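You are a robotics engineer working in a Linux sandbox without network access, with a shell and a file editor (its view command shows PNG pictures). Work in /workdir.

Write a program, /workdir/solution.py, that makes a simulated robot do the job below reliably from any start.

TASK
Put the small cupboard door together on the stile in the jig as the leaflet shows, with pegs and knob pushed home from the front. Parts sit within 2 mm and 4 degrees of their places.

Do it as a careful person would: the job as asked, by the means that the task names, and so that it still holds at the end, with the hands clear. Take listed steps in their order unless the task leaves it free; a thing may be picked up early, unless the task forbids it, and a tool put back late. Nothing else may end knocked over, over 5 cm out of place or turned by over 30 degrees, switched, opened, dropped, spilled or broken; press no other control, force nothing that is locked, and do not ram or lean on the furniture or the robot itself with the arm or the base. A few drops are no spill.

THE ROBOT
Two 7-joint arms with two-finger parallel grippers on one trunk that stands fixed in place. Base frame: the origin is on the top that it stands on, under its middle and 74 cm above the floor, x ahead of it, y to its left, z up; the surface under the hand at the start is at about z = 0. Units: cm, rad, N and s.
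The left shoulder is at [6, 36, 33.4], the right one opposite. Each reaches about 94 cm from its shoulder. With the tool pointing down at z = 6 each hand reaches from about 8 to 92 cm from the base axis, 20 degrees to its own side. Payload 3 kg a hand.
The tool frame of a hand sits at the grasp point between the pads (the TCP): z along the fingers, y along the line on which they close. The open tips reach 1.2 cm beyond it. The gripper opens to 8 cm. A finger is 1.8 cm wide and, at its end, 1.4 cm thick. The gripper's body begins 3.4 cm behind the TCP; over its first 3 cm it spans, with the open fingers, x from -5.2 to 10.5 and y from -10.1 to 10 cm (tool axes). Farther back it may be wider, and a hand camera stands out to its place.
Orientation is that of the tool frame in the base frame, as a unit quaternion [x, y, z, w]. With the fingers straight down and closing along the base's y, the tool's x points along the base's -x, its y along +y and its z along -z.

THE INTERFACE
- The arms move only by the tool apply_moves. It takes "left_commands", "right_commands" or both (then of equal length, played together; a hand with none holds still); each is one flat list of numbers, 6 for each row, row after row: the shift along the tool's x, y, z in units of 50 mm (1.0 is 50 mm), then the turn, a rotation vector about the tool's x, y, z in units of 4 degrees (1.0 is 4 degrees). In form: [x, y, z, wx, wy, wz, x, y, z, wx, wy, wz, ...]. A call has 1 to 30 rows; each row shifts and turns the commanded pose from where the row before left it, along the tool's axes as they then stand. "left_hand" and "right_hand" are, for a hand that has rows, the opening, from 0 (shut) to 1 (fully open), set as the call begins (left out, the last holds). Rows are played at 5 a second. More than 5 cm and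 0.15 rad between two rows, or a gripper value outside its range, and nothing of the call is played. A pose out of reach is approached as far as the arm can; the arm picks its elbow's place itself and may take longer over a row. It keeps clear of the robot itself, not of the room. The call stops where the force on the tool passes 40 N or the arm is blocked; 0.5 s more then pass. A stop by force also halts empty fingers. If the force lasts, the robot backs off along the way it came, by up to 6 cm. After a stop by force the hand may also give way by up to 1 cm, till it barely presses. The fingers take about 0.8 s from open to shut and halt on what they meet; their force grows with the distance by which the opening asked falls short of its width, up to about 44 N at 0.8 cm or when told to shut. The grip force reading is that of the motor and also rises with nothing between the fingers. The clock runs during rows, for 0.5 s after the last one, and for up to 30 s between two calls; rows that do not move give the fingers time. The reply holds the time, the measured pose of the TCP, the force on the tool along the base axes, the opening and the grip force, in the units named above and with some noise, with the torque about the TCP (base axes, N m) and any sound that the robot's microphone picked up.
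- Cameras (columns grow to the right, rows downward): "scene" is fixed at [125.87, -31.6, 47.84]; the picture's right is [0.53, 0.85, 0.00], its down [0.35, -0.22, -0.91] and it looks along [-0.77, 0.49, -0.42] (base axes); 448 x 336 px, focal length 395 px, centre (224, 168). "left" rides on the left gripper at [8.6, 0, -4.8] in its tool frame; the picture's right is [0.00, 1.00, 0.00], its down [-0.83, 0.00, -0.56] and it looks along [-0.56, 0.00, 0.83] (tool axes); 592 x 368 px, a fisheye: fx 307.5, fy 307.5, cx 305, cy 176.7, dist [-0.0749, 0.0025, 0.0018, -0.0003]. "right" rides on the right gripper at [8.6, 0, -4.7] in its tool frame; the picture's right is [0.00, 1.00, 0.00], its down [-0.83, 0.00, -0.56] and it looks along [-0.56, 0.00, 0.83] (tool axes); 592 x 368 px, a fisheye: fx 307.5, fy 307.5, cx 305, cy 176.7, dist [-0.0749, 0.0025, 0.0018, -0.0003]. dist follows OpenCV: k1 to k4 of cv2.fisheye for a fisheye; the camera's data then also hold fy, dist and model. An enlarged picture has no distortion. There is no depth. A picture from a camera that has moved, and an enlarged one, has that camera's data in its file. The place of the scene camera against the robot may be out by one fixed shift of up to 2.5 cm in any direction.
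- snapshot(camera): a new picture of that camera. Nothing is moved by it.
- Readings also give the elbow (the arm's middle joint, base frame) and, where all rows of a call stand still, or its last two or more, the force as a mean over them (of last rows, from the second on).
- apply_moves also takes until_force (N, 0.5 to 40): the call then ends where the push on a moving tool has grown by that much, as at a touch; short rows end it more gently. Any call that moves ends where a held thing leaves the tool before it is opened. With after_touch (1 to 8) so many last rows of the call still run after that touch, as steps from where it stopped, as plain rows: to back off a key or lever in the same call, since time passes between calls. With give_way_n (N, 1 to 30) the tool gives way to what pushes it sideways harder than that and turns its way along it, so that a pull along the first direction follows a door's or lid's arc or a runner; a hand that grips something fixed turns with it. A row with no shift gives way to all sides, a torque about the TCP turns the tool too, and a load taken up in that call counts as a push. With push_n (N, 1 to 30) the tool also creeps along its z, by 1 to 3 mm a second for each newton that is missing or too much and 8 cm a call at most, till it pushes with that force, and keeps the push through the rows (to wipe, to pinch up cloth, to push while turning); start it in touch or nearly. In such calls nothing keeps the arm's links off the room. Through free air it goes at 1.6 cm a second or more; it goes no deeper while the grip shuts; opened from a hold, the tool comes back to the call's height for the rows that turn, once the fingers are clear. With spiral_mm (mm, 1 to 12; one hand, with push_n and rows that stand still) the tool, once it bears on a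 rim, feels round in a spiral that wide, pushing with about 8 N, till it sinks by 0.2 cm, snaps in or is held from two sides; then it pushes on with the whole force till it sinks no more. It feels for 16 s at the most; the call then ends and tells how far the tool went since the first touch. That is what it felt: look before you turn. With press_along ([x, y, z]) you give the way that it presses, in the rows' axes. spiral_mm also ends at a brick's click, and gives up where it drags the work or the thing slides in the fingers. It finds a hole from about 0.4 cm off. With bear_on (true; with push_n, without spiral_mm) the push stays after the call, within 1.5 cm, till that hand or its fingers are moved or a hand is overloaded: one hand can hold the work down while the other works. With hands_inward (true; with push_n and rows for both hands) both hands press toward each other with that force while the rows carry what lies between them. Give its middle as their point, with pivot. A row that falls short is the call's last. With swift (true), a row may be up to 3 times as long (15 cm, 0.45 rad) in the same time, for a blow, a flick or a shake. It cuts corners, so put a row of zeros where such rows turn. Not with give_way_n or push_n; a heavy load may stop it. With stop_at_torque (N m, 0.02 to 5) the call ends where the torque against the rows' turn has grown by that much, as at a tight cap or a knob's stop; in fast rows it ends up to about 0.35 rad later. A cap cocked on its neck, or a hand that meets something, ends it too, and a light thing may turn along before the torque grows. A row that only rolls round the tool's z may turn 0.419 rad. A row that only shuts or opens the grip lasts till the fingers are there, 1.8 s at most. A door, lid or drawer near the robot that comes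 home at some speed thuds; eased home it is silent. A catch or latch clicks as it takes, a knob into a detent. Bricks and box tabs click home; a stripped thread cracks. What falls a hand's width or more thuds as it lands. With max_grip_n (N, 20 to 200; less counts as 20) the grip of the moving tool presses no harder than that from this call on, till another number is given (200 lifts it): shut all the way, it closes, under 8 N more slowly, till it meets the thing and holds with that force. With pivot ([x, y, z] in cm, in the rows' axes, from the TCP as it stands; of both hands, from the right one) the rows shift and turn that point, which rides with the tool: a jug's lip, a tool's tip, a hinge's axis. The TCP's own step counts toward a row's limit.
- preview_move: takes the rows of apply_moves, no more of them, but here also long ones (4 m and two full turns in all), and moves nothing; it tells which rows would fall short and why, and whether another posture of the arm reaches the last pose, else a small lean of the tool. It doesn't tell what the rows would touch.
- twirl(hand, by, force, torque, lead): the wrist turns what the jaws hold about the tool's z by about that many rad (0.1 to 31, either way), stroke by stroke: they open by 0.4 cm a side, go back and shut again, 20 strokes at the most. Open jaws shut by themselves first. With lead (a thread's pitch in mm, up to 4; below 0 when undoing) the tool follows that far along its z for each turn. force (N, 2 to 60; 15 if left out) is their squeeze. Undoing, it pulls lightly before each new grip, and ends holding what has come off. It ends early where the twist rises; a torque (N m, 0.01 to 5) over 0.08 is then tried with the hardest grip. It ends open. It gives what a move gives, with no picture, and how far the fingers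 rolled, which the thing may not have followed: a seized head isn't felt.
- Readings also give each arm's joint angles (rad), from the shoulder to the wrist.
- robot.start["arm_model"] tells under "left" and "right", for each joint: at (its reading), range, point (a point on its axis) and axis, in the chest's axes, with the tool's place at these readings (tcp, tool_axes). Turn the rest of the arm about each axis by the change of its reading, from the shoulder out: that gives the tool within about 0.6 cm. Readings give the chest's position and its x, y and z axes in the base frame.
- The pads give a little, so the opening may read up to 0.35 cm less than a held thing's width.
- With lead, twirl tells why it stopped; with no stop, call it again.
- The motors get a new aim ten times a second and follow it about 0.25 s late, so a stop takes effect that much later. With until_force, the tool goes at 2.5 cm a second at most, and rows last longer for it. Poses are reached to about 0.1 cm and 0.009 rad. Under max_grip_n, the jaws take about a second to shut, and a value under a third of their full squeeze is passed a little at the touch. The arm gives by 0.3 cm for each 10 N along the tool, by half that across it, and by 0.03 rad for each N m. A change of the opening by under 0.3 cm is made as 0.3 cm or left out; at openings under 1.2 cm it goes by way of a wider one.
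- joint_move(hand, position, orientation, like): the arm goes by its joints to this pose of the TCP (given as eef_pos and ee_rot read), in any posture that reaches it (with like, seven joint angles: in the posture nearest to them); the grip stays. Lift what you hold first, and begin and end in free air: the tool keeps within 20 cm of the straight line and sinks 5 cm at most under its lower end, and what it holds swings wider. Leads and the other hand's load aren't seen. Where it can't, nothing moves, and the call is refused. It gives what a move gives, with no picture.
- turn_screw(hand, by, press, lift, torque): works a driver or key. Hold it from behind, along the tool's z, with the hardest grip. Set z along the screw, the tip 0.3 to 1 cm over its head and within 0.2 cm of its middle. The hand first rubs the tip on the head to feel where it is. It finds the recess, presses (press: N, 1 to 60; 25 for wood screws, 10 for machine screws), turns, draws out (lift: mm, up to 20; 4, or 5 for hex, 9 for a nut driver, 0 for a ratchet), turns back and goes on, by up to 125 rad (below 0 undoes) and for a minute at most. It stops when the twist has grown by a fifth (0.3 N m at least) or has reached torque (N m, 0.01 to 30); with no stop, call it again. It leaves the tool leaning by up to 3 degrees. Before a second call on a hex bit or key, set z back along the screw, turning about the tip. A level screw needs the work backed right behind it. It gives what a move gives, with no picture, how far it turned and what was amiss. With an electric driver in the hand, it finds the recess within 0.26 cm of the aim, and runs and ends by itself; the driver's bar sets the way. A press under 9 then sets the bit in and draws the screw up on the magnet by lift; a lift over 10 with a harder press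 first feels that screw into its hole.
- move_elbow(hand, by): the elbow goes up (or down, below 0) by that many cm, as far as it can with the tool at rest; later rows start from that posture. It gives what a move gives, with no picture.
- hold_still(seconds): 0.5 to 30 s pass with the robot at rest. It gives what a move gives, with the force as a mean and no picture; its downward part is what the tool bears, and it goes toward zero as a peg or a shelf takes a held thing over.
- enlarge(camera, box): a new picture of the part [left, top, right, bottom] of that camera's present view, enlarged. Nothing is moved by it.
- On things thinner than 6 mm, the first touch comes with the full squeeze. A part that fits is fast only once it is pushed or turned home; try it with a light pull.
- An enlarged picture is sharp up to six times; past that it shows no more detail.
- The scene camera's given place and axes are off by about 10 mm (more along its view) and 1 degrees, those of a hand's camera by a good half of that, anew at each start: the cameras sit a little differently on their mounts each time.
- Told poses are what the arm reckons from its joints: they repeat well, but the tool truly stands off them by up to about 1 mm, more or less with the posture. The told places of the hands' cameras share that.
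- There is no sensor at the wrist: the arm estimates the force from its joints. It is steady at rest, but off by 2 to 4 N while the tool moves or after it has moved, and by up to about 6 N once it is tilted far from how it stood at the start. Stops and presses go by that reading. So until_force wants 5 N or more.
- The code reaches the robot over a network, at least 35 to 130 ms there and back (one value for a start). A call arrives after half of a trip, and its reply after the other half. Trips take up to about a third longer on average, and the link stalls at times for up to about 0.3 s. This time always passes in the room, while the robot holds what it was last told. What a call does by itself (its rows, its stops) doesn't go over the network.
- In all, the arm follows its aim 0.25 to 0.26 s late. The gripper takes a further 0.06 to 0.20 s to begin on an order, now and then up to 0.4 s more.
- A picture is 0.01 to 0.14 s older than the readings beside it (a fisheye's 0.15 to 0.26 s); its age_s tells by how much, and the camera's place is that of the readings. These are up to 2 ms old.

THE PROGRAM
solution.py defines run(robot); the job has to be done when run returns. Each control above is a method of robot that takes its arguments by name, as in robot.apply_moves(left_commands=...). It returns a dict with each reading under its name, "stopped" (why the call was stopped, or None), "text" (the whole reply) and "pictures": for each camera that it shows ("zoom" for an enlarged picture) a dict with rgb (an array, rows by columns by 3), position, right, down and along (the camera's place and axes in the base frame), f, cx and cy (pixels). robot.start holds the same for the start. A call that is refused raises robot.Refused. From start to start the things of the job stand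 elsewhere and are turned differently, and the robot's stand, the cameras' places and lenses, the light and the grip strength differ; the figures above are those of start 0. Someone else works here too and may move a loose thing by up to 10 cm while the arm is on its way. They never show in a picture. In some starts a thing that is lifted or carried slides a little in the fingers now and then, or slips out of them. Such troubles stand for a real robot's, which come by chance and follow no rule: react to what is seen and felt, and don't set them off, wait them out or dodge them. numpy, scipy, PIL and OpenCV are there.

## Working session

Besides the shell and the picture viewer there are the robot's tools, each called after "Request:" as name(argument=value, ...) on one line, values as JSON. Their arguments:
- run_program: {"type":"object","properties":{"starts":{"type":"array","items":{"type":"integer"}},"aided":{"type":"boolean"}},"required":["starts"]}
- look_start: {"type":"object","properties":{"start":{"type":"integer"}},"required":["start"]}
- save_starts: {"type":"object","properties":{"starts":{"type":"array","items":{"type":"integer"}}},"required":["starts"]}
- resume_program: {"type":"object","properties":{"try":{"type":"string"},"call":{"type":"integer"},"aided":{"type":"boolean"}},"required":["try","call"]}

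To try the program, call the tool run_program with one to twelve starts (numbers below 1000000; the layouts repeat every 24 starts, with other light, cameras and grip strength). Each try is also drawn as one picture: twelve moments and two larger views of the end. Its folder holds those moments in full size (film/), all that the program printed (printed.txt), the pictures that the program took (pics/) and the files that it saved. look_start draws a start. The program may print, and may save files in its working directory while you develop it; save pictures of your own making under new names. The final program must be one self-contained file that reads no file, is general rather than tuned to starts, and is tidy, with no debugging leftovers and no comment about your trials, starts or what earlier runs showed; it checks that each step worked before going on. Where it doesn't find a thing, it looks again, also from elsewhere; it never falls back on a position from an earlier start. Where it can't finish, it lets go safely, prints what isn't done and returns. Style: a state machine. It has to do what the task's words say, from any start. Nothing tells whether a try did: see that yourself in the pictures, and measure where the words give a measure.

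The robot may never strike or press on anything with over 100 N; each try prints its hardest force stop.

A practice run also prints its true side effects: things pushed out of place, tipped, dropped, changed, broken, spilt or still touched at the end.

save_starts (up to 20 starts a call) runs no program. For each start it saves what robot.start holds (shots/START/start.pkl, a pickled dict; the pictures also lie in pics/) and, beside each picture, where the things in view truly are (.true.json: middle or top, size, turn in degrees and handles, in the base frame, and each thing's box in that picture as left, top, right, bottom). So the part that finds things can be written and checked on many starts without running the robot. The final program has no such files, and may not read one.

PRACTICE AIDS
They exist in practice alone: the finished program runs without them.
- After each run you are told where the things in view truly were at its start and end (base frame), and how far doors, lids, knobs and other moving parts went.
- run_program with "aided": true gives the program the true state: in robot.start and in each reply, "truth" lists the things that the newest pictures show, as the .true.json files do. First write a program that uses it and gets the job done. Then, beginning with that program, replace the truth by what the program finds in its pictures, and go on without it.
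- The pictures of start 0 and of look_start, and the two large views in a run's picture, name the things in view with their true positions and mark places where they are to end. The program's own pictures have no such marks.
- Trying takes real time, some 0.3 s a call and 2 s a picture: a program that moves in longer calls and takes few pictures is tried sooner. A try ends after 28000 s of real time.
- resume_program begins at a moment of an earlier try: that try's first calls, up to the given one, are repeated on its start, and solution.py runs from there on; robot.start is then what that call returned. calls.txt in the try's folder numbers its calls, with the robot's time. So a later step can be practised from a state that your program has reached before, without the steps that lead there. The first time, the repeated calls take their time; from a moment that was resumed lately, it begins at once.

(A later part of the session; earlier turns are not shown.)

View /workdir/dev/m.png

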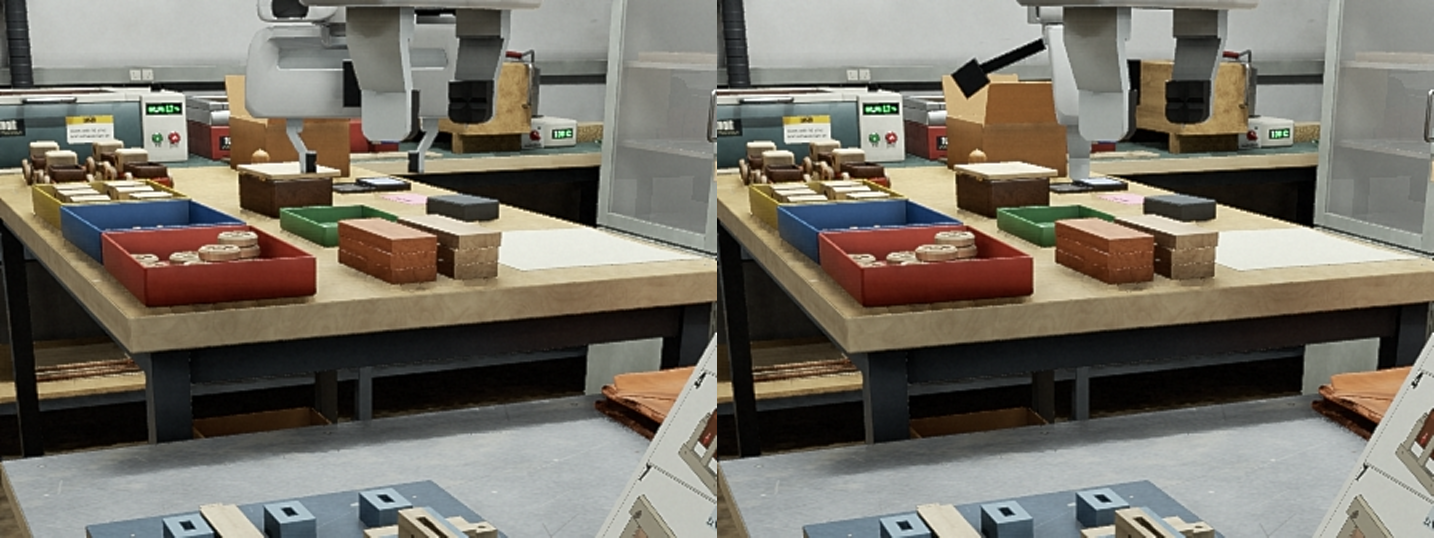

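```bash
cd /workdir; mkdir -p src; cat > src/a_geom.py <<'E'
import itertools
import math

import cv2
import numpy as np
from scipy import ndimage
from scipy.optimize import least_squares
from scipy.spatial.transform import Rotation

# ----------------------------------------------------------------------------
# Geometry helpers (cm, rad; poses are 4 x 4 matrices)
# ----------------------------------------------------------------------------
X, Y, Z = np.eye(3)
DEG = math.pi / 180
inv = np.linalg.inv
norm = np.linalg.norm


def pose(rot=None, pos=(0, 0, 0)):
    m = np.eye(4)
    if rot is not None:
        m[:3, :3] = rot
    m[:3, 3] = pos
    return m


def shift(x=0.0, y=0.0, z=0.0):
    return pose(None, (x, y, z))


def turn(axis, angle):
    return pose(Rotation.from_rotvec(np.asarray(axis, float) * angle).as_matrix())


def twist(v):
    """Pose from three shifts and a rotation vector."""
    return pose(Rotation.from_rotvec(v[3:6]).as_matrix(), v[:3])


def rotvec(m):
    return Rotation.from_matrix(m[..., :3, :3]).as_rotvec()


def untwist(m):
    return np.concatenate([m[:3, 3], rotvec(m)])


def moved(m, by):
    out = m.copy()
    out[:3, 3] += by
    return out


def carry(m, points):
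    return np.asarray(points, float) @ m[:3, :3].T + m[:3, 3]


def unit(v):
    v = np.asarray(v, float)
    return v / np.maximum(norm(v, axis=-1, keepdims=True), 1e-12)


def frame(z, y, pos):
    """Pose with the given z axis and a y axis as near to y as may be."""
    z = unit(z)
    y = unit(y - z * np.dot(y, z))
    return pose(np.column_stack([np.cross(y, z), y, z]), pos)


def apart(a, b):
    d = untwist(inv(a) @ b)
    return norm(d[:3]), norm(d[3:])


def between(a, b, s):
    rot = a[:3, :3] @ Rotation.from_rotvec(s * rotvec(inv(a) @ b)).as_matrix()
    return pose(rot, a[:3, 3] + s * (b[:3, 3] - a[:3, 3]))


class Chain:
    """Kinematics of one arm, for many postures at once."""

    def __init__(self, model, chest):
        self.at = np.array(model["at"])
        self.low, self.high = np.array(model["range"]).T
        self.points = carry(chest, model["point"])
        self.axes = unit(np.array(model["axis"]) @ chest[:3, :3].T)
        rot = Rotation.from_matrix(np.array(model["tool_axes"]).T).as_matrix()
        self.tool = chest @ pose(rot, model["tcp"])
        self.skew = np.array([np.cross(np.eye(3), a) for a in self.axes])

    def links(self, q):
        """How each link has moved from the model's posture: (n, 7, 4, 4)."""
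        d = np.atleast_2d(q) - self.at
        out = np.zeros((len(d), 7, 4, 4))
        out[:, :, 3, 3] = 1
        rot = (np.eye(3) + np.sin(d)[..., None, None] * self.skew
               + (1 - np.cos(d))[..., None, None] * (self.skew @ self.skew))
        out[:, :, :3, :3] = rot
        out[:, :, :3, 3] = self.points - np.einsum("njab,jb->nja", rot, self.points)
        for j in range(1, 7):
            out[:, j] = out[:, j - 1] @ out[:, j]
        return out

    def forward(self, q):
        return self.links(q)[:, 6] @ self.tool

    def jacobian(self, q):
        links = self.links(q)
        tool = links[:, 6] @ self.tool
        axes = np.einsum("njab,jb->nja", links[..., :3, :3], self.axes)
        points = np.einsum("njab,jb->nja", links[..., :3, :3], self.points) + links[..., :3, 3]
        slide = np.cross(axes, tool[:, None, :3, 3] - points) / 30
        return tool, np.concatenate([slide, axes], axis=2).transpose(0, 2, 1)

    def solve(self, goals, seeds, steps=40, centre=0.0):
        """Postures for the goals from the seeds, and which of them arrived."""
        q = np.array(seeds, float).reshape(-1, 7)
        goals = np.broadcast_to(goals, (len(q), 4, 4))
        low, high = self.low + 0.04, self.high - 0.04
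        for step in range(steps + 1):
            tool, jac = self.jacobian(q)
            err = np.concatenate([(goals[:, :3, 3] - tool[:, :3, 3]) / 30,
                                  rotvec(goals[:, :3, :3] @ tool[:, :3, :3].transpose(0, 2, 1))], axis=1)
            size = norm(err, axis=1)
            if step == steps or (size.max() < 2e-4 and not centre):
                break
            free = np.clip(np.minimum(q - low, high - q) / 0.15, 0.05, 1)
            weighted = jac * free[:, None, :]
            square = weighted @ jac.transpose(0, 2, 1) + (1e-4 + 0.05 * size ** 2)[:, None, None] * np.eye(6)
            wish = np.zeros_like(q)
            if centre and step < steps - 6:
                wish = centre * (np.exp((self.low - q) / 0.35) - np.exp((q - self.high) / 0.35))
                err = err - np.einsum("nab,nb->na", jac, wish)
            dq = wish + np.einsum("nab,na->nb", weighted, np.linalg.solve(square, err[..., None])[..., 0])
            dq *= np.minimum(1, 0.6 / np.maximum(np.abs(dq).max(axis=1), 1e-9))[:, None]
            q = np.clip(q + dq, low, high)
        return q, size < 2e-3

    def room(self, q):
        """Distance of the nearest joint from its limit."""
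        return np.minimum(q - self.low, self.high - q).min(axis=-1)
E
cat > dev/t1.py <<'E'
import sys,pickle,time; sys.path.insert(0,'src')
from a_geom import *
np.set_printoptions(precision=2,suppress=True,linewidth=150)
d=pickle.load(open('shots/0/start.pkl','rb'))
ch={h:Chain(d['arm_model'][h],pose(np.array(d['chest axes']).T,d['chest position'])) for h in('left','right')}
print(ch['right'].forward([0.012, 0.576, 0.499, 1.349, -0.279, 1.283, -3.033]))
print(ch['right'].forward([-0.41, 1.501, 1.969, 1.501, -1.522, 1.97, -3.643]))
rng=np.random.default_rng(0)
for bc in [(50.6,3.9),(47,0.3),(54.1,21.6),(47,7.4),(43.5,-3.2)]:
  B=shift(*bc,0)@turn(Z,135*DEG)
  for name,u,z,tilt in [('rail',-10,13,90),('rail',0,13,90),('rail',10,13,90),('peg',-10,6.4,75),('peg',10,6.4,75),('peg',-10,6.4,45)]:
    for flip in (1,-1):
      T=B@frame([0,math.sin(tilt*DEG),-math.cos(tilt*DEG)],X*flip,[u,5 if name=='rail' else 2,z])
      c=ch['left']; seeds=rng.uniform(c.low,c.high,(40,7)); seeds[:,0]*=0.5; seeds[:,2]*=0.5
      t=time.time(); q,ok=c.solve(T,seeds,60,0.3)
      r=np.where(ok,c.room(q),-1); k=r.argmax()
      print(bc,name,u,tilt,'cam up' if T[2,0]>0 else 'cam dn',ok.sum(),q[k],round(r[k],2),round(time.time()-t,2))
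E
python3 dev/t1.py
```

```text
[[[ 0.92  0.4   0.   71.99]
  [ 0.4  -0.92 -0.   -9.97]
  [ 0.    0.   -1.   32.07]
  [ 0.    0.    0.    1.  ]]]
[[[-0.05  1.   -0.   64.51]
  [ 1.    0.05  0.   -5.59]
  [ 0.   -0.   -1.   33.49]
  [ 0.    0.    0.    1.  ]]]
(50.6, 3.9) rail -10 90 cam up 23 [ 0.4   1.04 -0.01  1.36  1.28  1.84  0.7 ] 0.69 0.02
(50.6, 3.9) rail -10 90 cam dn 23 [ 0.38  1.04  0.01  1.36  1.27  1.83 -2.44] 0.69 0.02
(50.6, 3.9) rail 0 90 cam up 20 [0.29 0.81 0.05 1.78 1.15 1.78 0.51] 0.92 0.02
(50.6, 3.9) rail 0 90 cam dn 25 [ 0.3   0.81  0.03  1.78  1.16  1.79 -2.63] 0.92 0.02
(50.6, 3.9) rail 10 90 cam up 19 [ 0.74  0.74 -0.51  2.08  1.25  2.03  0.25] 0.96 0.02
(50.6, 3.9) rail 10 90 cam dn 22 [-0.19  0.71  0.45  2.13  0.89  1.56 -2.69] 0.91 0.02
(50.6, 3.9) peg -10 75 cam up 16 [ 0.41  1.08 -0.04  1.32  1.13  1.66  0.67] 0.65 0.02
(50.6, 3.9) peg -10 75 cam dn 25 [ 0.35  1.08  0.04  1.32  1.07  1.62 -2.46] 0.65 0.02
(50.6, 3.9) peg 10 75 cam up 22 [ 0.64  0.75 -0.4   2.05  1.16  1.71  0.23] 0.98 0.02
(50.6, 3.9) peg 10 75 cam dn 19 [-0.15  0.74  0.4   2.1   0.78  1.33 -2.7 ] 0.93 0.02
(50.6, 3.9) peg -10 45 cam up 21 [ 0.55  0.83 -0.06  1.58  0.88  1.19  0.75] 0.9 0.02
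(50.6, 3.9) peg -10 45 cam dn 24 [ 0.47  0.83  0.04  1.59  0.81  1.15 -2.36] 0.9 0.02
(47, 0.3) rail -10 90 cam up 16 [0.47 0.98 0.   1.46 1.32 1.77 0.67] 0.74 0.02
(47, 0.3) rail -10 90 cam dn 20 [ 0.5   0.98 -0.04  1.46  1.35  1.79 -2.47] 0.74 0.02
(47, 0.3) rail 0 90 cam up 24 [0.34 0.77 0.09 1.87 1.2  1.7  0.49] 0.96 0.02
(47, 0.3) rail 0 90 cam dn 20 [ 0.34  0.77  0.09  1.87  1.2   1.7  -2.65] 0.96 0.02
(47, 0.3) rail 10 90 cam up 15 [ 0.9   0.72 -0.57  2.16  1.35  2.01  0.24] 0.88 0.02
(47, 0.3) rail 10 90 cam dn 17 [ 0.08  0.63  0.27  2.19  1.06  1.59 -2.77] 0.84 0.02
(47, 0.3) peg -10 75 cam up 22 [0.45 1.02 0.02 1.43 1.14 1.56 0.65] 0.7 0.02
(47, 0.3) peg -10 75 cam dn 26 [ 0.44  1.02  0.03  1.43  1.14  1.56 -2.49] 0.7 0.02
(47, 0.3) peg 10 75 cam up 26 [ 0.97  0.8  -0.64  2.13  1.35  1.82  0.19] 0.9 0.02
(47, 0.3) peg 10 75 cam dn 15 [ 0.01  0.68  0.34  2.18  0.92  1.3  -2.76] 0.86 0.02
(47, 0.3) peg -10 45 cam up 17 [0.54 0.79 0.05 1.66 0.86 1.08 0.79] 0.93 0.02
(47, 0.3) peg -10 45 cam dn 18 [ 0.45  0.8   0.16  1.66  0.78  1.04 -2.31] 0.93 0.02
(54.1, 21.6) rail -10 90 cam up 17 [ 0.11  1.01 -0.    1.4   1.03  2.    0.61] 0.72 0.02
(54.1, 21.6) rail -10 90 cam dn 19 [ 0.12  1.01 -0.02  1.39  1.04  2.01 -2.53] 0.72 0.02
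(54.1, 21.6) rail 0 90 cam up 13 [-0.03  0.83  0.05  1.75  0.86  1.94  0.45] 0.9 0.02
(54.1, 21.6) rail 0 90 cam dn 22 [-0.    0.83  0.02  1.74  0.88  1.95 -2.7 ] 0.9 0.02
(54.1, 21.6) rail 10 90 cam up 22 [-0.13  0.69  0.02  2.    0.72  1.91  0.3 ] 1.03 0.02
(54.1, 21.6) rail 10 90 cam dn 18 [-0.61  0.77  0.51  2.03  0.53  1.74 -2.64] 0.95 0.02
(54.1, 21.6) peg -10 75 cam up 17 [ 0.13  1.06 -0.03  1.34  0.9   1.8   0.56] 0.67 0.02
(54.1, 21.6) peg -10 75 cam dn 25 [ 0.08  1.06  0.03  1.35  0.86  1.78 -2.57] 0.67 0.02
(54.1, 21.6) peg 10 75 cam up 27 [-0.12  0.73  0.01  1.98  0.65  1.65  0.27] 1.0 0.02
(54.1, 21.6) peg 10 75 cam dn 14 [-0.47  0.77  0.37  2.    0.47  1.53 -2.72] 0.93 0.02
(54.1, 21.6) peg -10 45 cam up 20 [0.19 0.76 0.04 1.7  0.65 1.24 0.61] 0.97 0.02
(54.1, 21.6) peg -10 45 cam dn 20 [ 0.21  0.76  0.01  1.7   0.67  1.26 -2.54] 0.97 0.02
(47, 7.4) rail -10 90 cam up 22 [0.31 0.91 0.07 1.6  1.18 1.78 0.61] 0.82 0.02
(47, 7.4) rail -10 90 cam dn 21 [ 0.4   0.91 -0.05  1.59  1.25  1.84 -2.55] 0.81 0.02
(47, 7.4) rail 0 90 cam up 19 [0.29 0.72 0.01 1.95 1.12 1.78 0.42] 1.0 0.02
(47, 7.4) rail 0 90 cam dn 21 [-0.02  0.76  0.33  1.97  0.98  1.63 -2.65] 0.97 0.02
(47, 7.4) rail 10 90 cam up 21 [ 0.8   0.7  -0.6   2.21  1.2   2.04  0.14] 0.83 0.02
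(47, 7.4) rail 10 90 cam dn 23 [ 0.04  0.59  0.16  2.25  0.96  1.68 -2.83] 0.79 0.02
(47, 7.4) peg -10 75 cam up 24 [ 0.37  0.95 -0.02  1.56  1.09  1.61  0.56] 0.78 0.02
(47, 7.4) peg -10 75 cam dn 17 [ 0.27  0.95  0.12  1.57  1.    1.54 -2.55] 0.77 0.02
(47, 7.4) peg 10 75 cam up 26 [ 0.87  0.79 -0.67  2.18  1.22  1.84  0.09] 0.86 0.02
(47, 7.4) peg 10 75 cam dn 24 [-0.1   0.65  0.3   2.23  0.82  1.36 -2.81] 0.8 0.02
(47, 7.4) peg -10 45 cam up 20 [0.37 0.71 0.13 1.81 0.78 1.06 0.72] 1.02 0.02
(47, 7.4) peg -10 45 cam dn 24 [ 0.42  0.71  0.07  1.81  0.81  1.08 -2.44] 1.02 0.02
(43.5, -3.2) rail -10 90 cam up 18 [ 0.55  0.95 -0.    1.53  1.38  1.72  0.65] 0.78 0.02
(43.5, -3.2) rail -10 90 cam dn 14 [ 0.57  0.95 -0.04  1.53  1.4   1.74 -2.49] 0.78 0.02
(43.5, -3.2) rail 0 90 cam up 22 [ 0.51  0.74 -0.    1.93  1.32  1.7   0.46] 0.99 0.02
(43.5, -3.2) rail 0 90 cam dn 27 [ 0.38  0.74  0.14  1.93  1.26  1.63 -2.66] 0.98 0.02
(43.5, -3.2) rail 10 90 cam up 19 [ 1.05  0.7  -0.61  2.23  1.46  2.    0.24] 0.81 0.02
(43.5, -3.2) rail 10 90 cam dn 28 [ 0.59  0.59 -0.14  2.24  1.3   1.74 -2.86] 0.79 0.02
(43.5, -3.2) peg -10 75 cam up 21 [ 0.59  0.99 -0.06  1.5   1.26  1.54  0.63] 0.74 0.02
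(43.5, -3.2) peg -10 75 cam dn 19 [ 0.5   0.99  0.05  1.5   1.18  1.48 -2.5 ] 0.74 0.02
(43.5, -3.2) peg 10 75 cam up 22 [ 1.08  0.77 -0.64  2.2   1.43  1.77  0.2 ] 0.84 0.02
(43.5, -3.2) peg 10 75 cam dn 24 [ 0.25  0.63  0.19  2.23  1.1   1.32 -2.82] 0.81 0.02
(43.5, -3.2) peg -10 45 cam up 25 [0.64 0.77 0.03 1.7  0.93 1.04 0.8 ] 0.96 0.02
(43.5, -3.2) peg -10 45 cam dn 21 [ 0.54  0.78  0.14  1.71  0.85  0.99 -2.3 ] 0.95 0.02
```

```bash
cd /workdir; cat > dev/mini.py <<'E'
import pickle
np.set_printoptions(precision=3,suppress=True,linewidth=150)
CAMT=pose(Rotation.from_matrix(np.array([[0,1,0],[-0.827,0,-0.562],[-0.562,0,0.827]]).T).as_matrix(),[8.6,0,-4.75])
class Bot:
    def __init__(s,robot):
        s.r=robot; d=s.last=robot.start; s.log=[]; s.rng=np.random.default_rng(0)
        s.ch={h:Chain(d['arm_model'][h],pose(np.array(d['chest axes']).T,d['chest position'])) for h in('left','right')}
    def T(s,h): return pose(Rotation.from_quat(s.last[h+'_ee_rot']).as_matrix(),s.last[h+'_eef_pos'])
    def q(s,h): return np.array(s.last[h+'_joint angles'])
    def rows(s,A,B,step=4.0,ang=0.13):
        rv=rotvec(inv(A)@B)
        n=max(1,math.ceil(norm(B[:3,3]-A[:3,3])/step),math.ceil(norm(rv)/ang))
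        out=[]
        for k in range(n):
            R=A[:3,:3]@Rotation.from_rotvec(rv*k/n).as_matrix()
            out.append(list(R.T@(B[:3,3]-A[:3,3])/n/5)+list(rv/n/np.radians(4)))
        return out
    def rep(s,w,h,B):
        E=untwist(inv(B)@s.T(h))
        print(w,h,'err',E,'q',s.last[h+'_joint angles'],'F',s.last[h+'_wrist_force'],'gap',s.last[h+'_finger_gap'],s.last[h+'_gripper_force'],'t',s.last['time'],s.last['stopped'] or '')
    def go(s,h,B,step=4.0,ang=0.13,**kw):
        rows=s.rows(s.T(h),B,step,ang)
        for i in range(0,len(rows),30):
            s.last=s.r.apply_moves(**{h+'_commands':[float(x) for r in rows[i:i+30] for x in r]},**kw)
            if s.last['stopped']: break
        s.rep('go',h,B)
    def grip(s,h,w,n=5,**kw):
        s.last=s.r.apply_moves(**{h+'_commands':[0.]*6*n,h+'_hand':w/8},**kw); s.rep('grip',h,s.T(h))
    def jm(s,h,B):
        c=s.ch[h]; q0=s.q(h); seeds=s.rng.uniform(c.low,c.high,(40,7)); seeds[:,0]*=0.5; seeds[:,2]*=0.5; seeds[0]=q0
        q,ok=c.solve(B,seeds,60,0.1)
        if not ok.any(): print('no ik'); return False
        cost=np.where(ok,norm(q-q0,axis=1)-3*np.minimum(c.room(q),0.5)+np.abs(q[:,2]),99); like=q[cost.argmin()]
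        try:
            s.last=s.r.joint_move(hand=h,position=[float(x) for x in B[:3,3]],orientation=[float(x) for x in Rotation.from_matrix(B[:3,:3]).as_quat()],like=[float(x) for x in like])
        except s.r.Refused as e:
            print('refused',e,like); return False
        s.rep('jm',h,B); print('    like',like)
        return True
    def zoom(s,cam,box,tag=''):
        r=s.r.enlarge(camera=cam,box=[int(b) for b in box]); p=r['pictures']['zoom']
        s.log.append(dict(cam=cam,tag=tag,box=box,pic=p,read={k:v for k,v in s.last.items() if k not in('pictures',)},truth=r.get('truth'))); return p
    def snap(s,cam,tag=''):
        r=s.r.snapshot(camera=cam); p=r['pictures'][cam]
        s.log.append(dict(cam=cam,tag=tag,pic=p,read={k:v for k,v in s.last.items() if k not in('pictures',)},truth=r.get('truth'))); return p
    def save(s): pickle.dump(s.log,open('log.pkl','wb'))
def look(eye,at,down):
    a=unit(np.array(at,float)-eye)
    return frame(a,np.array(down,float),eye)@inv(CAMT)
def cbox(h): return [305-h,177-h,305+h,177+h]
E
cat src/a_geom.py dev/mini.py > solution.py; cat >> solution.py <<'E'
def run(robot):
    b=Bot(robot); B=shift(54.1,21.6,0)@turn(Z,135*DEG)
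    def view(h,eye,at,down,half,tag):
        if b.jm(h,B@look(np.array(eye,float),at,down)):
            b.last=robot.hold_still(seconds=0.5)
            for k in half: b.zoom(h,cbox(k),tag)
    b.jm('right',pose(np.diag([-1,1,-1.]),[45,-35,40]))
    view('left',[0,5,30],[0,5,7.6],[-1,1,0],[175,60],'stile top')
    view('left',[10,5,24],[10,5,7.6],[-1,0,0],[60],'stile top +')
    view('left',[-10,5,24],[-10,5,7.6],[0,1,0],[60],'stile top -')
    view('left',[0,-10,26],[0,5,7.6],[0,-1,0],[175,60],'stile front')
    view('left',[10,-8,22],[10,5,7],[0,-1,0],[70],'stile front +')
    view('left',[25,-9,22],[25,-9,3],[-1,0,0],[150,55],'pegs top')
    view('left',[25,-4.7,20],[25,-4.7,3],[0,1,0],[55],'knob top')
    view('left',[25,-26,20],[25,-8,3],[0,-1,0],[150,60],'pegs front')
    view('left',[25,-16,24],[25,4,6],[0,-1,0],[110],'panel front')
    view('left',[25,7.7,30],[25,7.7,11],[-1,0,0],[110],'panel top')
    view('left',[0,-30,22],[0,-11,3],[0,-1,0],[175],'knob stile')
    b.jm('left',pose(np.diag([-1,1,-1.]),[45,45,40]))
    view('right',[-25,0,32],[-25,0,3],[-1,-1,0],[175],'holders')
    view('right',[-18.5,8.4,22],[-18.5,8.4,3],[-1,-1,0],[130],'rail top')
    view('right',[-25,0,20],[-25,0,4],[-1,0,0],[60],'holder')
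    view('right',[-34,8.4,20],[-18.5,8.4,3],[-1,0,0],[110],'rail side')
    view('right',[-41,-6,20],[-25,-6,3],[-1,0,0],[110],'rail end')
    b.jm('right',look(np.array([60,-15,42.]),[60,20,42],[0,0,-1]))
    for a,g in((0,8),(90,8),(90,2)):
        b.jm('left',shift(60,22,35)@turn(Z,-a*DEG)@pose(np.diag([-1,1,-1.]))); b.grip('left',g)
        b.zoom('right',cbox(130),'hand')
    b.snap('left'); b.zoom('left',[205,200,405,368])
    b.save()
E
```

```text
(no output)
```

Request:
run_program(starts=[2], aided=true)

```text
start 2: the program ran to its end; ended at 53 s after 48 calls; force stops 0; side effects: none; picture: runs/007_start2/film.png
truly, at the start (base frame, cm): knob stile middle [61.9, 29.3, 3.0], turned 135.0 degrees; end rail middle [61.2, 2.6, 2.4], turned 135.0 degrees; middle rail middle [76.4, 7.7, 2.4], turned -134.0 degrees; end rail middle [63.5, 12.4, 2.4], turned 62.0 degrees; cherry door panel middle [33.6, 36.4, 6.5], turned 135.0 degrees; cherry door panel middle [28.3, 31.1, 6.5], turned 135.0 degrees; walnut peg middle [48.9, 42.5, 3.2], turned 135.0 degrees; walnut peg middle [45.7, 45.7, 3.2], turned 135.0 degrees; walnut peg middle [42.5, 48.9, 3.2], turned 135.0 degrees; walnut peg middle [39.4, 52.1, 3.2], turned 135.0 degrees; walnut door knob middle [39.8, 42.6, 3.2], turned 135.0 degrees; hinge stile middle [50.6, 18.0, 6.0], turned 135.0 degrees; door board middle [54.1, 21.6, 3.6], turned 135.0 degrees; cupboard door leaflet middle [27.4, 5.0, 13.3], turned 132.0 degrees
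truly, at the end (base frame, cm): knob stile middle [61.9, 29.3, 3.0], turned 135.0 degrees; end rail middle [61.2, 2.6, 2.4], turned 135.0 degrees; middle rail middle [76.4, 7.7, 2.4], turned -134.0 degrees; end rail middle [63.5, 12.4, 2.4], turned 62.0 degrees; cherry door panel middle [33.6, 36.4, 6.5], turned 135.0 degrees; cherry door panel middle [28.3, 31.1, 6.5], turned 135.0 degrees; walnut peg middle [48.9, 42.5, 3.2], turned 135.0 degrees; walnut peg middle [45.7, 45.7, 3.2], turned 135.0 degrees; walnut peg middle [42.5, 48.9, 3.2], turned 135.0 degrees; walnut peg middle [39.4, 52.1, 3.2], turned 135.0 degrees; walnut door knob middle [39.8, 42.6, 3.2], turned 135.0 degrees; hinge stile middle [50.6, 18.0, 6.0], turned 135.0 degrees; door board middle [54.1, 21.6, 3.6], turned 135.0 degrees; folded orange t-shirt middle [44.4, -51.8, 3.1], turned -44.0 degrees; folded orange t-shirt middle [45.6, -51.6, 1.0], turned -46.0 degrees; cupboard door leaflet middle [27.4, 5.0, 13.3], turned 132.0 degrees
 -0.4, 1.1] gap 7.99 0.2 t 17.1 
    like [-0.178  0.724 -0.029  1.775  0.598  1.86   0.339]
jm left err [ 0.024 -0.013  0.013 -0.002  0.001  0.005] q [-0.035, 0.175, 0.03, 2.412, -0.485, 1.056, -0.445] F [-2.3, 2.0, -1.4] gap 7.99 0.0 t 20.5 
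    like [-0.031  0.174  0.025  2.413 -0.483  1.055 -0.443]
jm left err [-0.001 -0.017 -0.028  0.001 -0.001  0.002] q [-0.199, -0.169, 0.075, 2.969, -1.96, 0.37, -0.579] F [-0.1, 3.0, -0.3] gap 7.99 0.0 t 24.6 
    like [-0.24  -0.167  0.117  2.966 -1.969  0.365 -0.566]
jm left err [-0.007  0.046  0.04   0.001 -0.003 -0.   ] q [-0.541, 1.134, 0.012, 1.091, 0.33, 2.29, 0.272] F [0.7, 0.9, 1.3] gap 7.99 0.1 t 29.6 
    like [-0.538  1.141  0.005  1.079  0.332  2.298  0.271]
jm left err [-0.051 -0.011  0.036 -0.001 -0.001  0.003] q [-0.49, 0.756, 0.007, 1.705, 0.342, 2.082, 0.218] F [1.7, 1.0, 2.2] gap 7.99 0.0 t 32.7 
    like [-0.5    0.755  0.018  1.705  0.338  2.081  0.225]
jm left err [ 0.047 -0.015  0.029 -0.003  0.004  0.002] q [0.143, -0.276, 0.201, 2.681, -0.211, 1.283, -0.347] F [-0.2, 1.6, -1.7] gap 7.99 0.1 t 36.3 
    like [ 0.147 -0.276  0.195  2.68  -0.211  1.281 -0.347]
no ik
jm left err [-0.04  -0.09   0.09   0.     0.002  0.002] q [-0.195, -0.496, -0.024, 2.393, -0.012, 1.246, -0.215] F [0.1, 1.4, 0.3] gap 7.99 0.1 t 39.6 
    like [-0.207 -0.497 -0.018  2.392 -0.009  1.246 -0.219]
no ik
no ik
no ik
no ik
no ik
refused it found no way there; nothing moved [0.133 0.436 0.048 2.098 2.051 1.945 0.644]
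jm left err [ 0.     0.11  -0.03  -0.002  0.    -0.004] q [0.106, 0.016, 0.147, 2.0, -0.003, 1.126, 0.258] F [0.6, 0.9, 0.3] gap 7.99 0.1 t 42.2 
    like [ 0.14   0.017  0.114  2.001 -0.002  1.124  0.255]
grip left err [ 0.  0.  0. -0. -0.  0.] q [0.106, 0.017, 0.148, 2.0, -0.003, 1.126, 0.26] F [0.9, 1.4, 0.0] gap 7.99 0.0 t 44.5 
jm left err [-0.02  -0.02  -0.01   0.001  0.001  0.   ] q [0.098, 0.017, 0.159, 1.998, -0.005, 1.127, -1.314] F [-0.3, 0.9, 0.9] gap 7.99 0.1 t 47.5 
    like [ 0.228  0.017  0.026  2.001 -0.001  1.124 -1.317]
grip left err [-0.  0.  0. -0.  0.  0.] q [0.098, 0.017, 0.159, 1.998, -0.005, 1.127, -1.312] F [-0.2, 1.0, 0.9] gap 7.99 0.2 t 49.1 
jm left err [-0.02  -0.02  -0.01   0.001  0.001 -0.003] q [0.098, 0.017, 0.159, 1.998, -0.005, 1.127, -1.312] F [-0.1, 1.0, 0.9] gap 7.99 0.1 t 50.0 
    like [ 0.097  0.017  0.157  2.001 -0.003  1.124 -1.315]
grip left err [-0.  0.  0. -0.  0.  0.] q [0.098, 0.017, 0.159, 1.998, -0.005, 1.127, -1.312] F [-0.2, 0.9, 0.9] gap 1.99 0.1 t 52.2
```

```bash
cd /workdir; cat > dev/show.py <<'E'
import sys,pickle,cv2,numpy as np
L=pickle.load(open(sys.argv[1]+'/log.pkl','rb')); nc=int(sys.argv[2]); sc=float(sys.argv[3])
idx=[int(a) for a in sys.argv[4:]] or range(len(L))
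ims=[]
for k in idx:
    im=cv2.resize(L[k]['pic']['rgb'][...,::-1].copy(),None,fx=sc,fy=sc,interpolation=cv2.INTER_CUBIC if sc>1 else cv2.INTER_AREA)
    cv2.putText(im,f"{k} {L[k]['tag']}",(3,15),0,0.5,(0,255,255),1); ims.append(im)
h=max(i.shape[0] for i in ims); w=max(i.shape[1] for i in ims)
nr=(len(ims)+nc-1)//nc
M=np.zeros((nr*h,nc*w,3),np.uint8)
for k,i in enumerate(ims):
    r,c=divmod(k,nc); M[r*h:r*h+i.shape[0],c*w:c*w+i.shape[1]]=i
cv2.imwrite('dev/m.png',M); print(len(L))
E
python3 dev/show.py runs/007_start2 3 1 0 1 2 3 5 6 8 9 11; head -c 1500 runs/007_start2/printed.txt
```

```text
19
jm right err [ 0.05  -0.04  -0.02   0.002 -0.002 -0.002] q [0.051, -0.532, -0.021, 2.419, -0.014, 1.251, 0.035] F [-0.1, -0.8, 0.8] gap 7.99 0.1 t 2.3 
    like [ 0.05  -0.529 -0.02   2.417 -0.011  1.253  0.036]
jm left err [ 0.012 -0.034 -0.055 -0.001  0.002 -0.002] q [0.583, 0.209, 0.047, 2.117, -0.513, 1.243, -0.663] F [-1.4, 2.4, -1.2] gap 7.99 0.1 t 4.6 
    like [ 0.586  0.211  0.042  2.117 -0.511  1.24  -0.667]
jm left err [-0.027  0.022 -0.034  0.003 -0.    -0.   ] q [0.379, 0.253, 0.037, 2.211, -0.222, 1.251, -0.236] F [-1.6, 1.0, -0.8] gap 7.99 0.0 t 7.2 
    like [ 0.382  0.252  0.034  2.214 -0.224  1.249 -0.234]
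jm left err [-0.054  0.006 -0.015  0.001  0.004  0.004] q [0.606, 0.318, 0.042, 2.182, -0.929, 0.794, -0.993] F [-1.4, 4.1, 0.2] gap 7.99 0.1 t 10.2 
    like [ 0.631  0.317  0.013  2.184 -0.916  0.783 -0.998]
jm left err [-0.001 -0.035 -0.035  0.002  0.     0.001] q [-0.014, 0.841, -0.127, 1.442, 0.77, 1.998, 0.496] F [0.8, -0.3, 0.7] gap 7.99 0.2 t 14.5 
    like [-0.028  0.84  -0.109  1.442  0.758  1.993  0.503]
jm left err [-0.     0.02  -0.047 -0.001 -0.001  0.001] q [-0.187, 0.724, -0.017, 1.775, 0.592, 1.857, 0.342] F [2.2, -0.4, 1.1] gap 7.99 0.2 t 17.1 
    like [-0.178  0.724 -0.029  1.775  0.598  1.86   0.339]
jm left err [ 0.024 -0.013  0.013 -0.002  0.001  0.005] q [-0.035, 0.175, 0.03, 2.412, -0.485, 1.056, -0.445] F [-2.3, 2.0, -1.4] gap 7.99 0.0 t 20.5 
    like [-0.031  0.174  0.025  2.413 -0.483  1.055 -0.443]
jm left err [-0.001 -0.017 -
```

View /workdir/dev/m.png

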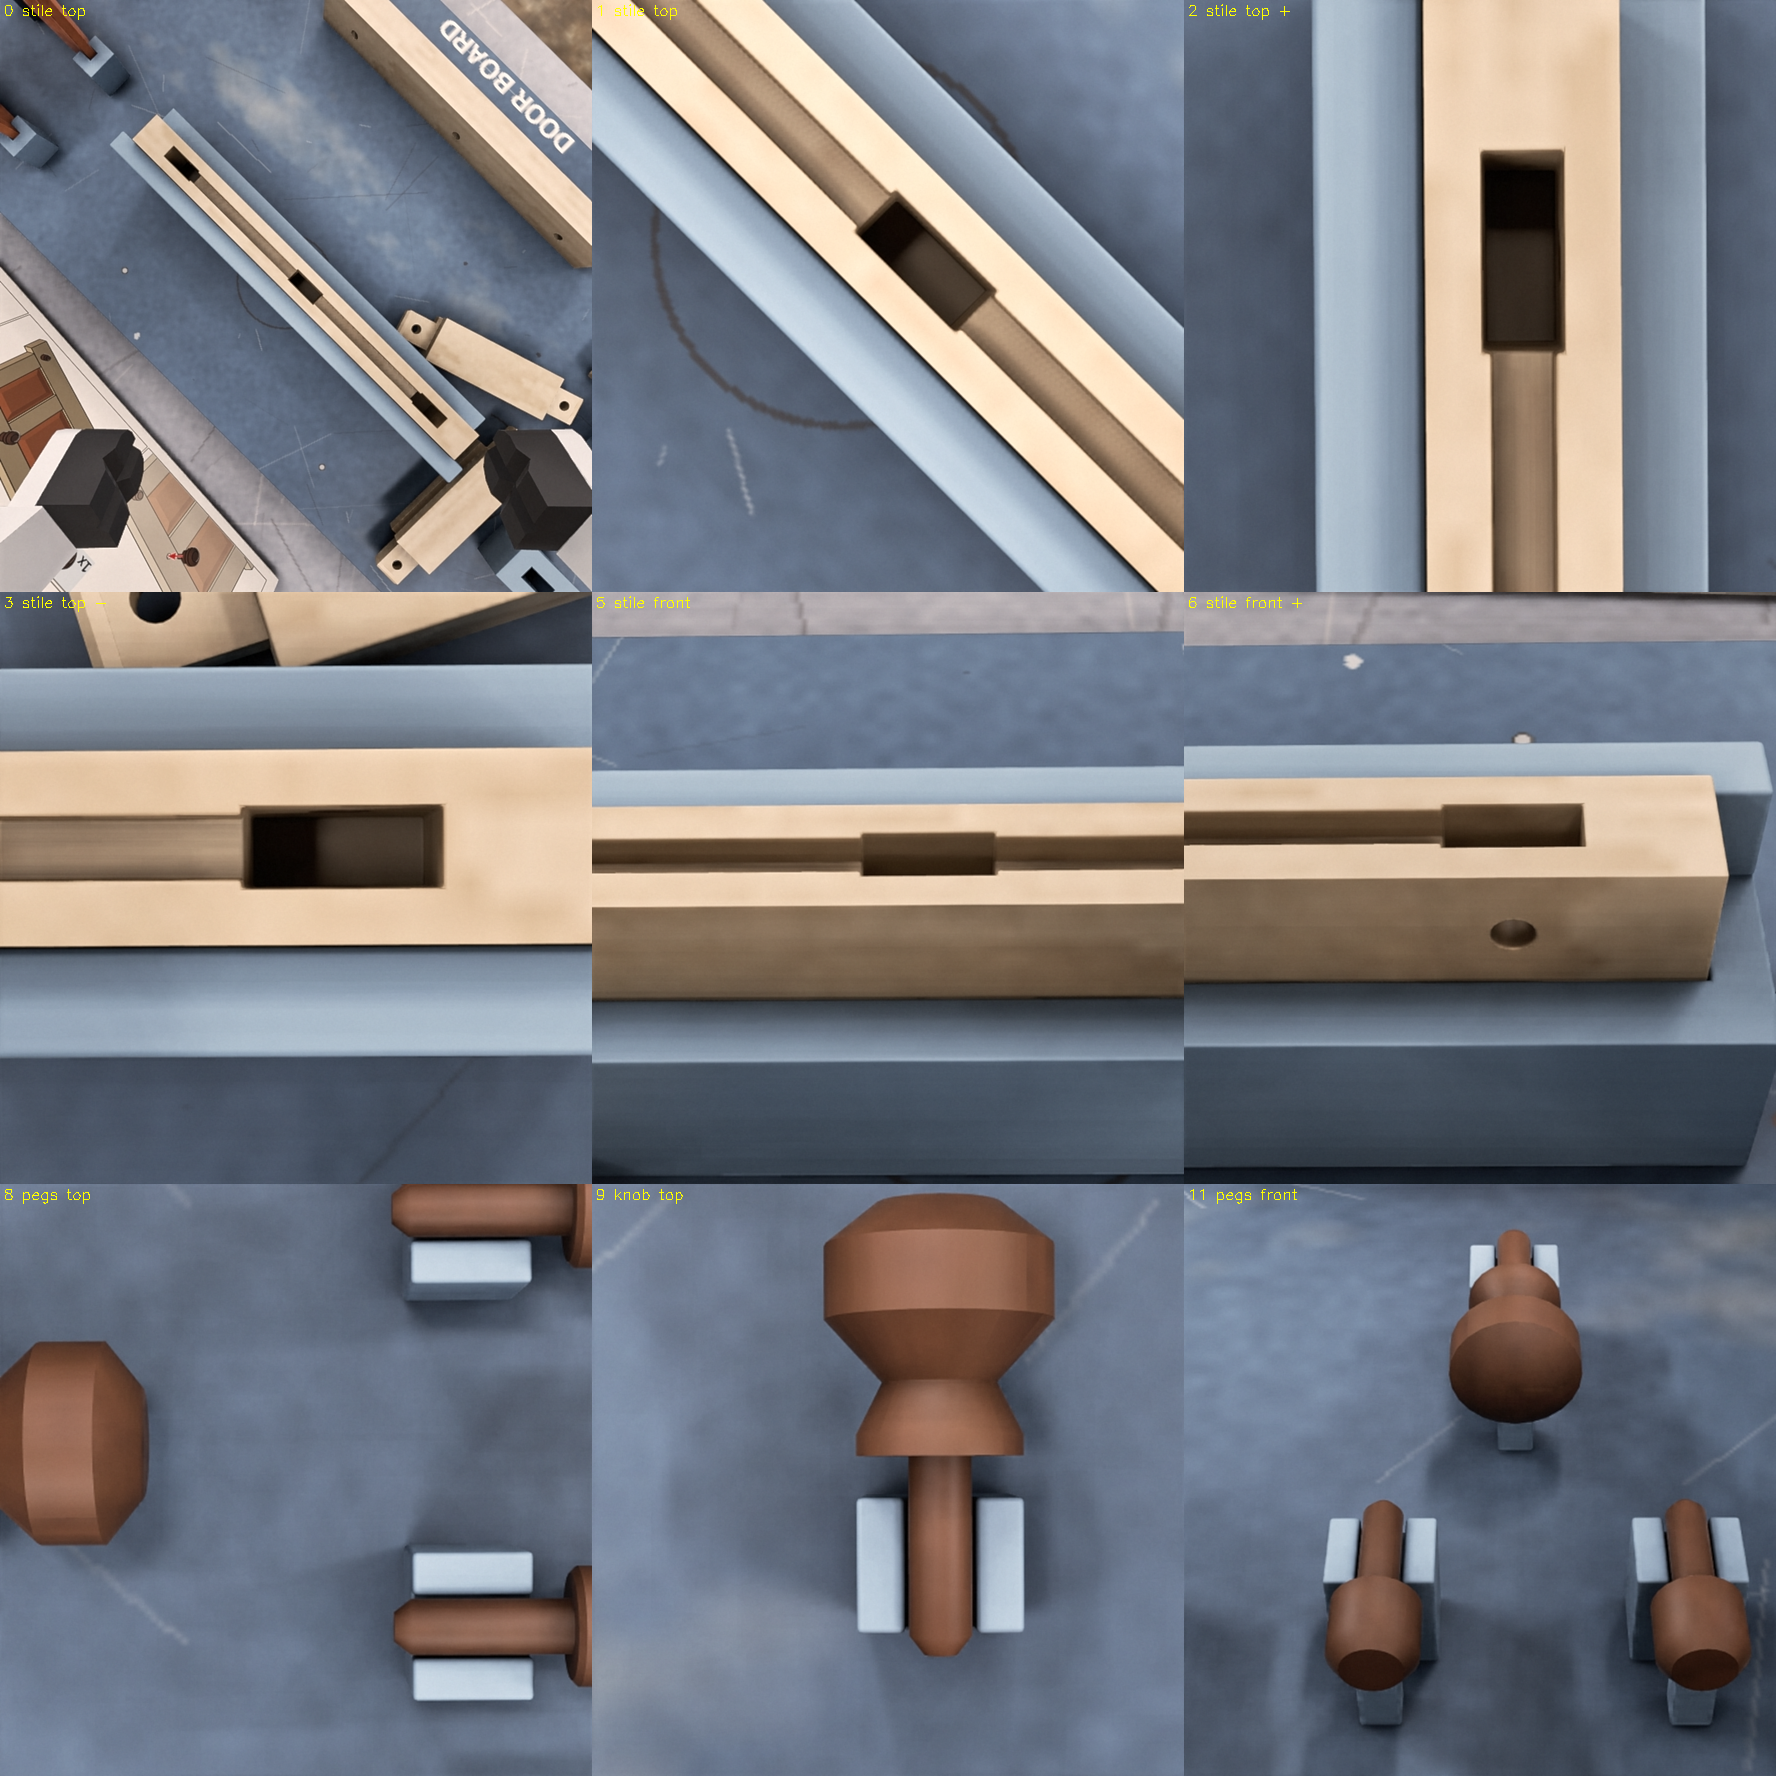

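```bash
cd /workdir; python3 dev/show.py runs/007_start2 3 1 7 12 13 17 18 4
```

```text
19
```

View /workdir/dev/m.png

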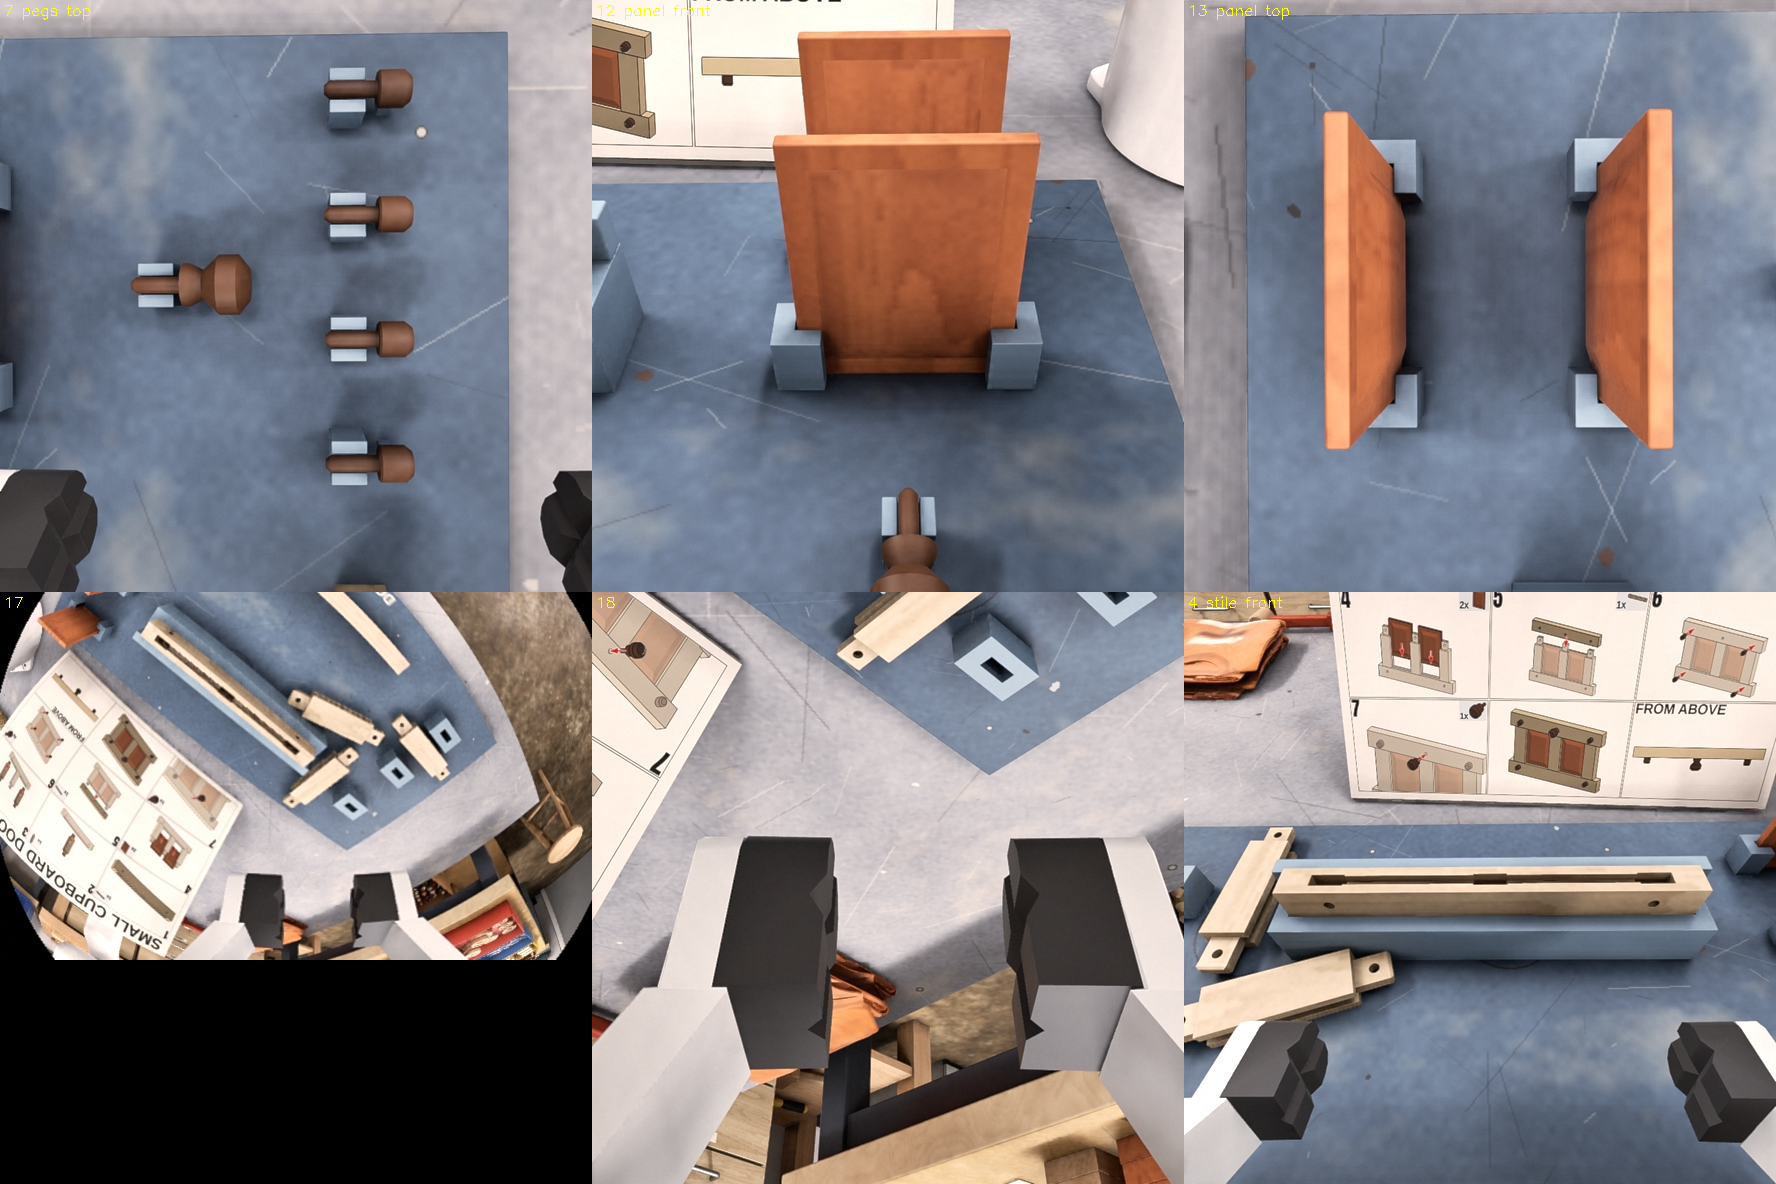

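```bash
cd /workdir; cat src/a_geom.py dev/mini.py > solution.py; cat >> solution.py <<'E'
def run(robot):
    b=Bot(robot); B=shift(54.1,21.6,0)@turn(Z,135*DEG)
    def view(h,eye,at,down,half,tag):
        if b.jm(h,B@look(np.array(eye,float),at,down)):
            b.last=robot.hold_still(seconds=0.5)
            for k in half: b.zoom(h,cbox(k),tag)
    b.jm('left',pose(np.diag([-1,1,-1.]),[40,50,40]))
    view('right',[-22,0,32],[-24,0,3],[0,1,0],[175],'holders')
    view('right',[-18.5,8.4,22],[-18.5,8.4,3],[0.5,1,0],[130],'rail top')
    view('right',[-25,0,20],[-25,0,4],[0,1,0],[60],'holder')
    view('right',[-6,8.4,24],[-18.5,8.4,3],[1,0,0],[110],'rail side')
    view('right',[-18.5,-6,20],[-18.5,5,3],[1,0,0],[70],'rail end')
    view('right',[-13,8,22],[-25,-6,3],[1,1,0],[110],'rail mid')
    b.jm('right',pose(np.diag([-1,1,-1.]),[52,-5,38]))
    view('left',[0,-22,24],[0,-11,3],[0,1,0],[175],'knob stile')
    view('left',[-13,-15,20],[-13,-1,3],[1,0,0],[110],'rail groove')
    view('left',[18,-11,16],[27,-9,3],[0,1,0],[90],'peg side')
    b.jm('left',pose(np.diag([-1,1,-1.]),[55,40,40]))
    b.go('left',look(np.array([55,30,43.]),[55,-5,43],[0,0,-1]) if 0 else shift(55,30,36)@turn(X,-45*DEG)@turn(Z,-90*DEG)@pose(np.diag([-1,1,-1.])))
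    b.go('left',look(np.array([55,35,45.]),[52,-5,45],[0,0,-1]))
    for a,g in((0,8),(90,8),(90,2)):
        b.jm('right',shift(52,-5,38)@turn(Z,a*DEG)@pose(np.diag([-1,1,-1.]))); b.grip('right',g)
        b.zoom('left',cbox(130),'hand')
    b.zoom('left',[255,170,355,270],'hand')
    b.save()
E
```

```text
(no output)
```

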